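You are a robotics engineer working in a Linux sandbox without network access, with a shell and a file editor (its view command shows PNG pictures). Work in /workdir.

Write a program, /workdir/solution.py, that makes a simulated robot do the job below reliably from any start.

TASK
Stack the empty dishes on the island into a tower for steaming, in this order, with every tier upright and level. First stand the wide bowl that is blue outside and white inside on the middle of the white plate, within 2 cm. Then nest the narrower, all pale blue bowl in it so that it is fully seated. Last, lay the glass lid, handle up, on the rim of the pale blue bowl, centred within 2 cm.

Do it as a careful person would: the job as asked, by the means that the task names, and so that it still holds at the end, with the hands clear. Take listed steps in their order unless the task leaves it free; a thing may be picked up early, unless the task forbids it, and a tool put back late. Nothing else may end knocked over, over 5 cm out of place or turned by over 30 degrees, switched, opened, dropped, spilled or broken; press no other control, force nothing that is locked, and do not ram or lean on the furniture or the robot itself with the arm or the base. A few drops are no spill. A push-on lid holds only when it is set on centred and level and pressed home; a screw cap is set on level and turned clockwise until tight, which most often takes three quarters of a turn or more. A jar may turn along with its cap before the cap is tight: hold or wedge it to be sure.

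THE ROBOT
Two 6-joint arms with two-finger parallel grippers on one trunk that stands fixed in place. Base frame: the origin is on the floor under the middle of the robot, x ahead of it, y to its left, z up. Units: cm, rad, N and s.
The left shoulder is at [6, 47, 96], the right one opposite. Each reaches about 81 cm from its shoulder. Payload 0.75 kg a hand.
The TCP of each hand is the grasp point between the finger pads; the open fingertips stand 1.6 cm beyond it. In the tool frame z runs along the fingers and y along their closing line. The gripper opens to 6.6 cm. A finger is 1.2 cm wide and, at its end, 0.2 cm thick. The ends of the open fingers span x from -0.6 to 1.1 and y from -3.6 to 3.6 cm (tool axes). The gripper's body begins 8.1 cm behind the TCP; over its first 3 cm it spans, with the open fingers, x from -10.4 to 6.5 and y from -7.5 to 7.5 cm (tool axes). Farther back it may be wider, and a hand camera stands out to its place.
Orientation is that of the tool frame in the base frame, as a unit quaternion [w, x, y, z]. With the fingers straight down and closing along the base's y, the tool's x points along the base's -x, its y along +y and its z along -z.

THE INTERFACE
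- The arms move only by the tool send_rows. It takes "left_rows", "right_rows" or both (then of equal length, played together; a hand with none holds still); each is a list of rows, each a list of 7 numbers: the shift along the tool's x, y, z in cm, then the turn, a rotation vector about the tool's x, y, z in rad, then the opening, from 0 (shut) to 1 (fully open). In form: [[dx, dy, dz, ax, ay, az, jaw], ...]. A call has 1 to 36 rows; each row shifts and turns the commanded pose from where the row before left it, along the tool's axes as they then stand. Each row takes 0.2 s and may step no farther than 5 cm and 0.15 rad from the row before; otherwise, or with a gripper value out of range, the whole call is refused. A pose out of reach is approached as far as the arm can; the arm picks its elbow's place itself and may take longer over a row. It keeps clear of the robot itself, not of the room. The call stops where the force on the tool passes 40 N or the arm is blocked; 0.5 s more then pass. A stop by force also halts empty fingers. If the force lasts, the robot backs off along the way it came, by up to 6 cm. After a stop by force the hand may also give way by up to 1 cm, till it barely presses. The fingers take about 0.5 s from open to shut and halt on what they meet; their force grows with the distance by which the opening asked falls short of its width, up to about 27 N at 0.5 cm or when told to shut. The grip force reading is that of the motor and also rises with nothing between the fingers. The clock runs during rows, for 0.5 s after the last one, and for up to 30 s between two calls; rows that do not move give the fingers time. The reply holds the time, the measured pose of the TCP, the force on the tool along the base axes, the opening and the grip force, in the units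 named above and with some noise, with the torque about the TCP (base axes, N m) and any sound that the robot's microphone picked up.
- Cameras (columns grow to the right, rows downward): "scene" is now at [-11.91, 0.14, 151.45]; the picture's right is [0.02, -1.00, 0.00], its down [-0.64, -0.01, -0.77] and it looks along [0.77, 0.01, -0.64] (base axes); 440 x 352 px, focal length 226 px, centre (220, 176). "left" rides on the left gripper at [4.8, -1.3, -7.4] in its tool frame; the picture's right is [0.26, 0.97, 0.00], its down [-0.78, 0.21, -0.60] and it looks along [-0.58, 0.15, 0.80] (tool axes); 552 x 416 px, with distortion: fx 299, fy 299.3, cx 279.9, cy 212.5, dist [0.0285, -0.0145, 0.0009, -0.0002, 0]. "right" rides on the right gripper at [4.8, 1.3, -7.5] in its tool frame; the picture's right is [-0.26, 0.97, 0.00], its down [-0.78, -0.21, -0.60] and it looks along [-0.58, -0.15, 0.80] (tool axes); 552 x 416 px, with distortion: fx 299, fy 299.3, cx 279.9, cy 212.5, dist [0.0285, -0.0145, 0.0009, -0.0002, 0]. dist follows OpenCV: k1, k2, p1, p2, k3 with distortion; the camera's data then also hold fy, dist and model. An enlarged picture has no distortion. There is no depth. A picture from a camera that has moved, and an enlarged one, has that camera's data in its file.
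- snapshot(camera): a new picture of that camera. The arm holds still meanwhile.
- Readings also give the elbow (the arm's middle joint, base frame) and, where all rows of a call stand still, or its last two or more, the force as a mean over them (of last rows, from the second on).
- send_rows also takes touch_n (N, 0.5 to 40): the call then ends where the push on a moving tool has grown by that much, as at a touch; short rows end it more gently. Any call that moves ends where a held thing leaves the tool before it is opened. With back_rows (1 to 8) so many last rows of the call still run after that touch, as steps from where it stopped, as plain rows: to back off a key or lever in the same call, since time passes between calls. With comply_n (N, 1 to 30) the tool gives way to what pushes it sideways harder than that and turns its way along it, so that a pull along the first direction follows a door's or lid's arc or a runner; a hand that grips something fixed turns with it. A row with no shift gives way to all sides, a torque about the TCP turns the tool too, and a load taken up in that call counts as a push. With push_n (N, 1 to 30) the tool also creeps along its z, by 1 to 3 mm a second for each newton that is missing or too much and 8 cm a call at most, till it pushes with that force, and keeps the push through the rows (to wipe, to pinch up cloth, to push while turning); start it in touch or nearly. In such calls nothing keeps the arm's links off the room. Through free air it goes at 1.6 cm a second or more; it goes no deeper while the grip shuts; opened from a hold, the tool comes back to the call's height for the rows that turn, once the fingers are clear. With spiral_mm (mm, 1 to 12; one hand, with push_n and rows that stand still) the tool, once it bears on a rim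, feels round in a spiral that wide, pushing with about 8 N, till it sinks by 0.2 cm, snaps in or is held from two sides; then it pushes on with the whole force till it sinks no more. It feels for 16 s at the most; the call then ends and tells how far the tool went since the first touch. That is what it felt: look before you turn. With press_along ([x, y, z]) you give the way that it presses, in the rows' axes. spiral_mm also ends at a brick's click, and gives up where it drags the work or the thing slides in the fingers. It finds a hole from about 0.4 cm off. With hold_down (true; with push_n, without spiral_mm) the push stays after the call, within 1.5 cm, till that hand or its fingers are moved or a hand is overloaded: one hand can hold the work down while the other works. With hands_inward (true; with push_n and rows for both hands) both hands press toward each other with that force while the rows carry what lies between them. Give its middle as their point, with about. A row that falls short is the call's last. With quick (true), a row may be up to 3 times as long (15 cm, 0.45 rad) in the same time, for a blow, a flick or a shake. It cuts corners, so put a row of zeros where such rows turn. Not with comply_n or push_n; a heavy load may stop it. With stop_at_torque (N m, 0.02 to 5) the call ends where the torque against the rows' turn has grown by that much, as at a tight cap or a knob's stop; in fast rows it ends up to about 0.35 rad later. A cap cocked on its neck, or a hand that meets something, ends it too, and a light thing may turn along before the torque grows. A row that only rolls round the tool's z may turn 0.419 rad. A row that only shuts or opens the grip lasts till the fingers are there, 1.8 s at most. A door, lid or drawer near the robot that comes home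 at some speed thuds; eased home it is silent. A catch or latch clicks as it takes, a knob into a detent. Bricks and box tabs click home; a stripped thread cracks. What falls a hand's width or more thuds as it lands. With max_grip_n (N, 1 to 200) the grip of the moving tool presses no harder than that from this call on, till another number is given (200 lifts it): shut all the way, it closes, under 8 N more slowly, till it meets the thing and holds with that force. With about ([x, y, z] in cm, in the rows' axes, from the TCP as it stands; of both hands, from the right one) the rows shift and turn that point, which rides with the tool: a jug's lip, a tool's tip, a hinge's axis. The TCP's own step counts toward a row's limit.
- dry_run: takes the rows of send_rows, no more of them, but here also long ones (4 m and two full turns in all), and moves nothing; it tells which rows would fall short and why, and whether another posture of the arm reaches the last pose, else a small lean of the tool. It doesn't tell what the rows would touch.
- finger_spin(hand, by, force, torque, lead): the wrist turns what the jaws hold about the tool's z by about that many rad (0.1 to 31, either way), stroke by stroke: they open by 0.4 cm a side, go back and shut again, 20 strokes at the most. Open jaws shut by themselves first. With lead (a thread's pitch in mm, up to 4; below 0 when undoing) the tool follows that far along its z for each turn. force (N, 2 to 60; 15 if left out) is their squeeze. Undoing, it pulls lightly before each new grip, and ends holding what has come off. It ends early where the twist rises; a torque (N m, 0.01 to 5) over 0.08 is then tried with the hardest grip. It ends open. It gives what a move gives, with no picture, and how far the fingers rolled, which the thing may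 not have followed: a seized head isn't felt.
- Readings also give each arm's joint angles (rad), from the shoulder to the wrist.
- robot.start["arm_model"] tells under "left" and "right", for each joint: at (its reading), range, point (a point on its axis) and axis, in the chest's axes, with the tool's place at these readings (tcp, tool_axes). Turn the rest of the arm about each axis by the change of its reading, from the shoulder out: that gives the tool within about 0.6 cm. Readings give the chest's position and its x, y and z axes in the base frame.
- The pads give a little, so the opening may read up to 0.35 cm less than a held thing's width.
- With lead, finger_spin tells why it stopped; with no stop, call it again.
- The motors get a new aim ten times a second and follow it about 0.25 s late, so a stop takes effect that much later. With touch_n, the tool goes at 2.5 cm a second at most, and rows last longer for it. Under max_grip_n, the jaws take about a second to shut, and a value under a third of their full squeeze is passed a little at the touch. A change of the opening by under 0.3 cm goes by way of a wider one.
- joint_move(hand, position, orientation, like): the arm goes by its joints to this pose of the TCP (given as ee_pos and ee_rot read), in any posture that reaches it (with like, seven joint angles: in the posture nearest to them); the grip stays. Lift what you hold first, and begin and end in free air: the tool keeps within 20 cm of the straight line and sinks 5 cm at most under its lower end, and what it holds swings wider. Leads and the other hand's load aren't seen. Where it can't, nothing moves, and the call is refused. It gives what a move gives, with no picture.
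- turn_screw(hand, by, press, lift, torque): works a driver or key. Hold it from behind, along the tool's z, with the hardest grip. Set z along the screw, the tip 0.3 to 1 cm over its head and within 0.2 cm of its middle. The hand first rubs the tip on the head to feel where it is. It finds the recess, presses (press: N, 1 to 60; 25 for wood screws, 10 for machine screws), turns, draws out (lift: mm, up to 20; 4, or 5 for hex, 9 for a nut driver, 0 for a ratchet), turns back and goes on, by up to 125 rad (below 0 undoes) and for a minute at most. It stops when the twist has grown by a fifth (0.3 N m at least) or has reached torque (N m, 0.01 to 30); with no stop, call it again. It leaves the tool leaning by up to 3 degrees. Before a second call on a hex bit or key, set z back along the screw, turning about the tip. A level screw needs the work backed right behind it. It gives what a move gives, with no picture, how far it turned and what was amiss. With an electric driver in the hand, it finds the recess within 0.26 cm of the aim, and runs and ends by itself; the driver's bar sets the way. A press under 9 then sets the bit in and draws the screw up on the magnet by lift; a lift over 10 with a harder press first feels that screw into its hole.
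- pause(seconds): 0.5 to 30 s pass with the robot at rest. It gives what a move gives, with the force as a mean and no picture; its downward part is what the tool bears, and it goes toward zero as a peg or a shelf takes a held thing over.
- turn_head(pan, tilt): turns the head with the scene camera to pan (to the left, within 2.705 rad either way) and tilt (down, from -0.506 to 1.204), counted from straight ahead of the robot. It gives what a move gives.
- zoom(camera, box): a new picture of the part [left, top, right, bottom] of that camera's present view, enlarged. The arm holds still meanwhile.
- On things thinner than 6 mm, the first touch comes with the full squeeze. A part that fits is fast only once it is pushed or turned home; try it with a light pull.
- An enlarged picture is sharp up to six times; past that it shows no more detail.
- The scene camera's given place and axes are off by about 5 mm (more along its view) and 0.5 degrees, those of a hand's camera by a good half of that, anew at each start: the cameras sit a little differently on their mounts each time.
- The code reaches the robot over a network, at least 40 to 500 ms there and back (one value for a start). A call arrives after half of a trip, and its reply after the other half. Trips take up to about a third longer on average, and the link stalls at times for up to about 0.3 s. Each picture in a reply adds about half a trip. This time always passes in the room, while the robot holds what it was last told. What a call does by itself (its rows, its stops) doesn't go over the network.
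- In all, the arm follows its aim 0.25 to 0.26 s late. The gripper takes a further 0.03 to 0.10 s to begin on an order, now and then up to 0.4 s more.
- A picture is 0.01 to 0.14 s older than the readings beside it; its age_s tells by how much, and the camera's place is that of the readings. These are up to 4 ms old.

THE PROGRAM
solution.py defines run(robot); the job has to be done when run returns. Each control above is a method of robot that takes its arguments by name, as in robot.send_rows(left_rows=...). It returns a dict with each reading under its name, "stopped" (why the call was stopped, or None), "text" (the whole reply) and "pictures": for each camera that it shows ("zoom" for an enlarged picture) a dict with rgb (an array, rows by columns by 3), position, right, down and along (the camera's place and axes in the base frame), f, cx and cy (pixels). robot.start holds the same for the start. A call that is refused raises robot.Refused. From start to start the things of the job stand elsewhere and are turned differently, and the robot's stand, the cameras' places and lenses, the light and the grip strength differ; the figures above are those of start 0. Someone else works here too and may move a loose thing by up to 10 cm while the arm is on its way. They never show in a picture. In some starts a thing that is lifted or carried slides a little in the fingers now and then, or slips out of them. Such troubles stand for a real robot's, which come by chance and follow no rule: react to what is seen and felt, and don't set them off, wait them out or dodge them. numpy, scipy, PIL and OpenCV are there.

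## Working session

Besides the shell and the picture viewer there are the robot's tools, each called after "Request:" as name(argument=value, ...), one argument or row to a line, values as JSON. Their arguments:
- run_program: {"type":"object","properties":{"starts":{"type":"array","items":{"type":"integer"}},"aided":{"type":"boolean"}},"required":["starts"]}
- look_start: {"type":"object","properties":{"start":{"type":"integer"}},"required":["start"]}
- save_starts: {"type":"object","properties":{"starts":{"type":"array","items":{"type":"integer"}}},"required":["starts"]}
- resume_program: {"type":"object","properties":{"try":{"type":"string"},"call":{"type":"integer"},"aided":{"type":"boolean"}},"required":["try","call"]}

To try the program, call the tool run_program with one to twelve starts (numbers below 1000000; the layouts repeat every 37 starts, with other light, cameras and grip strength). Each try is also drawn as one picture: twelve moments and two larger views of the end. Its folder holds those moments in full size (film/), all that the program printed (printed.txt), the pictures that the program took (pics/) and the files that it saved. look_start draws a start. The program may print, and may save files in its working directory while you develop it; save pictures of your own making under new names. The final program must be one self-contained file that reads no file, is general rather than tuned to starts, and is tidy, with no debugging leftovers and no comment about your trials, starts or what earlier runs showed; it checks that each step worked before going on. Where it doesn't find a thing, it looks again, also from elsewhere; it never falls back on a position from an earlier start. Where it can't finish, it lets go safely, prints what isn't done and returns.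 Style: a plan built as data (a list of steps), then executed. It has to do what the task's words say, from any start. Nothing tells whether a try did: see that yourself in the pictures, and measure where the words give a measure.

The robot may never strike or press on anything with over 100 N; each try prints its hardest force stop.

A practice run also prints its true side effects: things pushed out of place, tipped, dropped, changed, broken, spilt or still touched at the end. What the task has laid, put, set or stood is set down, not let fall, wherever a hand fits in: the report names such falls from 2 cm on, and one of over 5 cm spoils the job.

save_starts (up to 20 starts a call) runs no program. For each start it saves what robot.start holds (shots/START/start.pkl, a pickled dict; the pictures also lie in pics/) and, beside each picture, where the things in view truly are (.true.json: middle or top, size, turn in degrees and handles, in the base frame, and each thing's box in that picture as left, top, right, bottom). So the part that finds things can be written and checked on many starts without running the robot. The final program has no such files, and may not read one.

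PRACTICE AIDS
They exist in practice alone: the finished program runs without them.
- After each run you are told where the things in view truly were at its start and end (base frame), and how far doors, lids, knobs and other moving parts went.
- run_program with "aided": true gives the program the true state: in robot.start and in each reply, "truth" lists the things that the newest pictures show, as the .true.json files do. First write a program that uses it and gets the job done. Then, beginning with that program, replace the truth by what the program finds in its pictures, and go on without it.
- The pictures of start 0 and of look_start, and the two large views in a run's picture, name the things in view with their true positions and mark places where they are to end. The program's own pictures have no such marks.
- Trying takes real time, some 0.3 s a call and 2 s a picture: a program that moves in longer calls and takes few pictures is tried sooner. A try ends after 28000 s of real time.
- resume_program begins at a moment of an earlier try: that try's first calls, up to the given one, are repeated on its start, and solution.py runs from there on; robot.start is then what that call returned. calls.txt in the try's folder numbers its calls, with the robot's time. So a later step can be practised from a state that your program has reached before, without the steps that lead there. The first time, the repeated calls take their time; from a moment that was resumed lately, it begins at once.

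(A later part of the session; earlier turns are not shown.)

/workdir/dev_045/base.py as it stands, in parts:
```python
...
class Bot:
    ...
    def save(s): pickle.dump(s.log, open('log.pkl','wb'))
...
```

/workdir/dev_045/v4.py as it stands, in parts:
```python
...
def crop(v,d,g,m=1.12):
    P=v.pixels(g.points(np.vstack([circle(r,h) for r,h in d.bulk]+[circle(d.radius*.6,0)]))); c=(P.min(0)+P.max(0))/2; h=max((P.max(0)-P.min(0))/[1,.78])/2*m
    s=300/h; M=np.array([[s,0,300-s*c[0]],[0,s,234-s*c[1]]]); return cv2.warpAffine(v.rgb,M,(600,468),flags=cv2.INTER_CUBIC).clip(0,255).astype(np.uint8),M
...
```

View /workdir/pics/ends2.png

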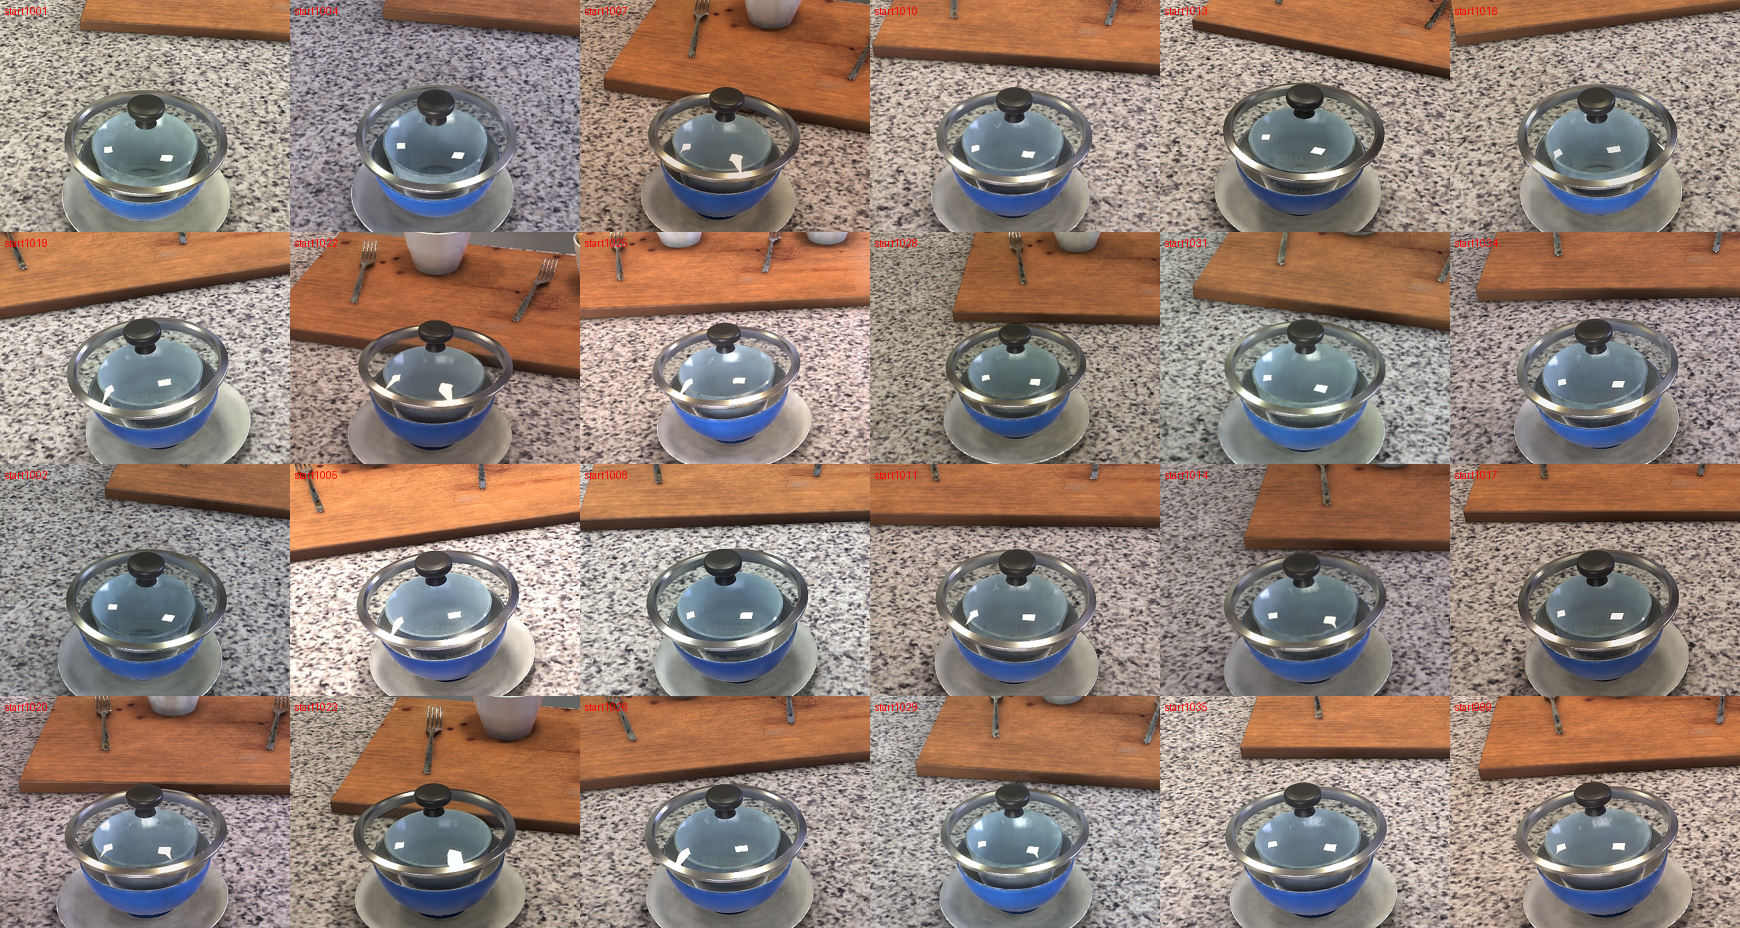

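View /workdir/runs/055_start1011/film.png

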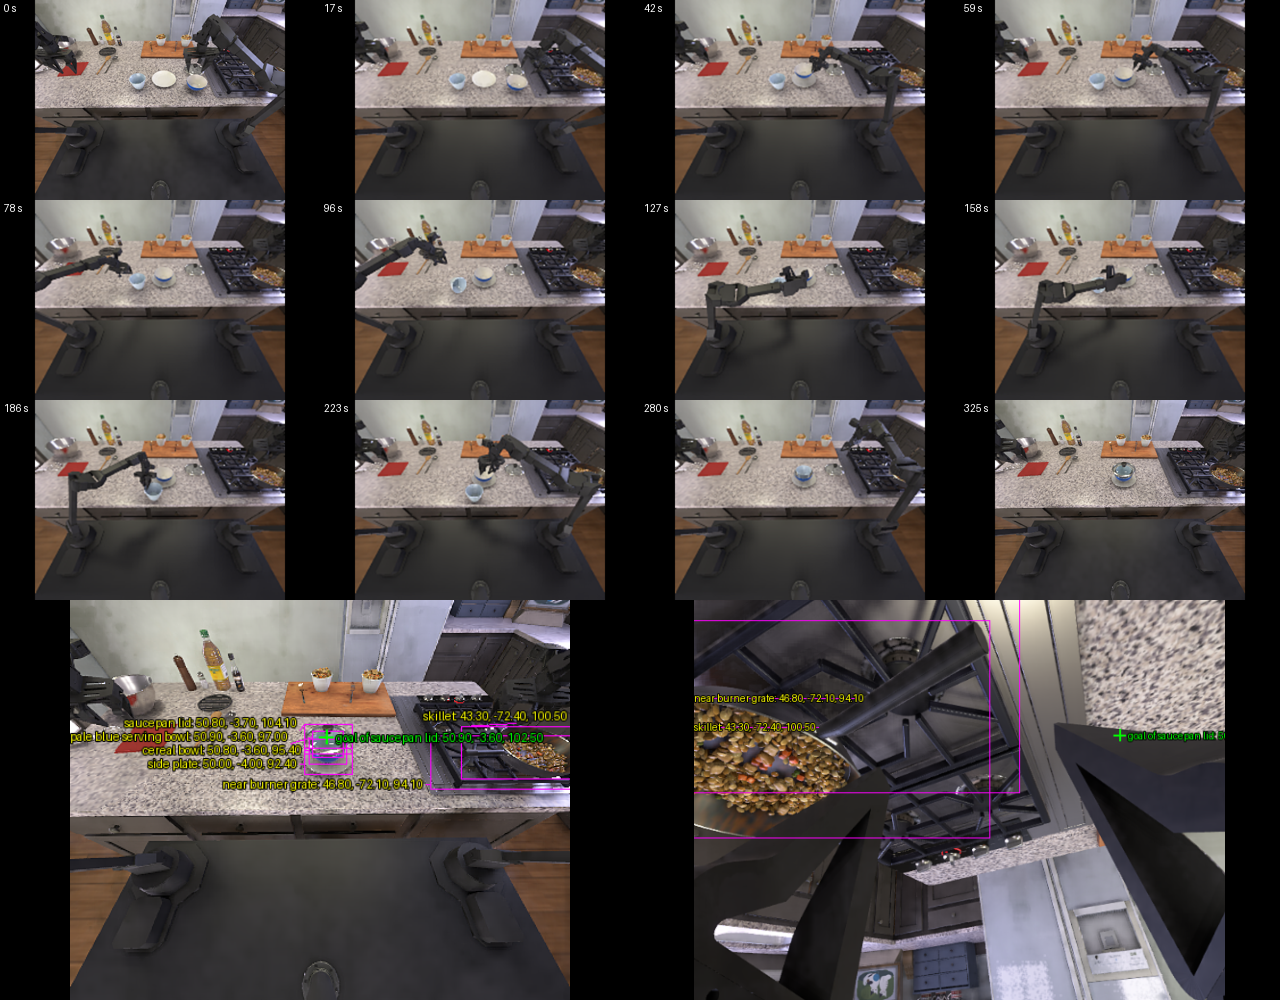

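```bash
cd /workdir; ls runs/055_start1011/film; python3 - <<'EOF'
import glob
from PIL import Image
fs=sorted(glob.glob('/workdir/runs/055_start1011/film/*.png'))
W=Image.new('RGB',(1500,450))
for k,i in enumerate((4,5,8)):
    im=Image.open(fs[i]).convert('RGB'); w,h=im.size
    W.paste(im.crop((int(.3*w),int(.25*h),int(.62*w),int(.6*h))).resize((500,450),Image.LANCZOS),(500*k,0))
W.save('/workdir/pics/slip.png')
EOF
```

```text
00_0s.png
01_17s.png
02_42s.png
03_59s.png
04_78s.png
05_96s.png
06_127s.png
07_158s.png
08_186s.png
09_223s.png
10_280s.png
11_325s.png
```

View /workdir/pics/slip.png

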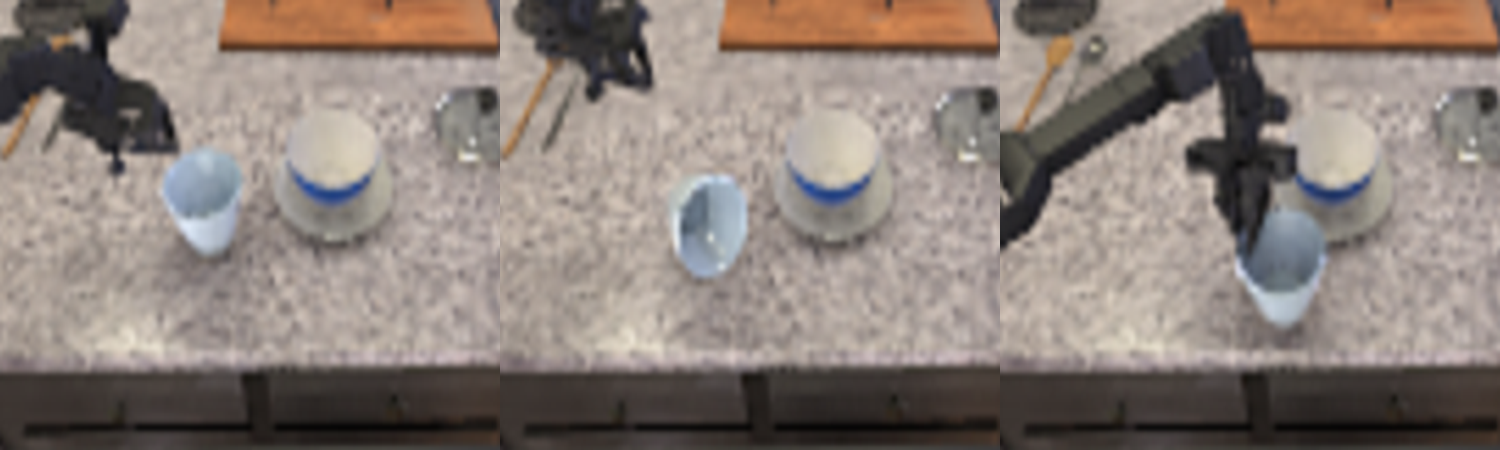

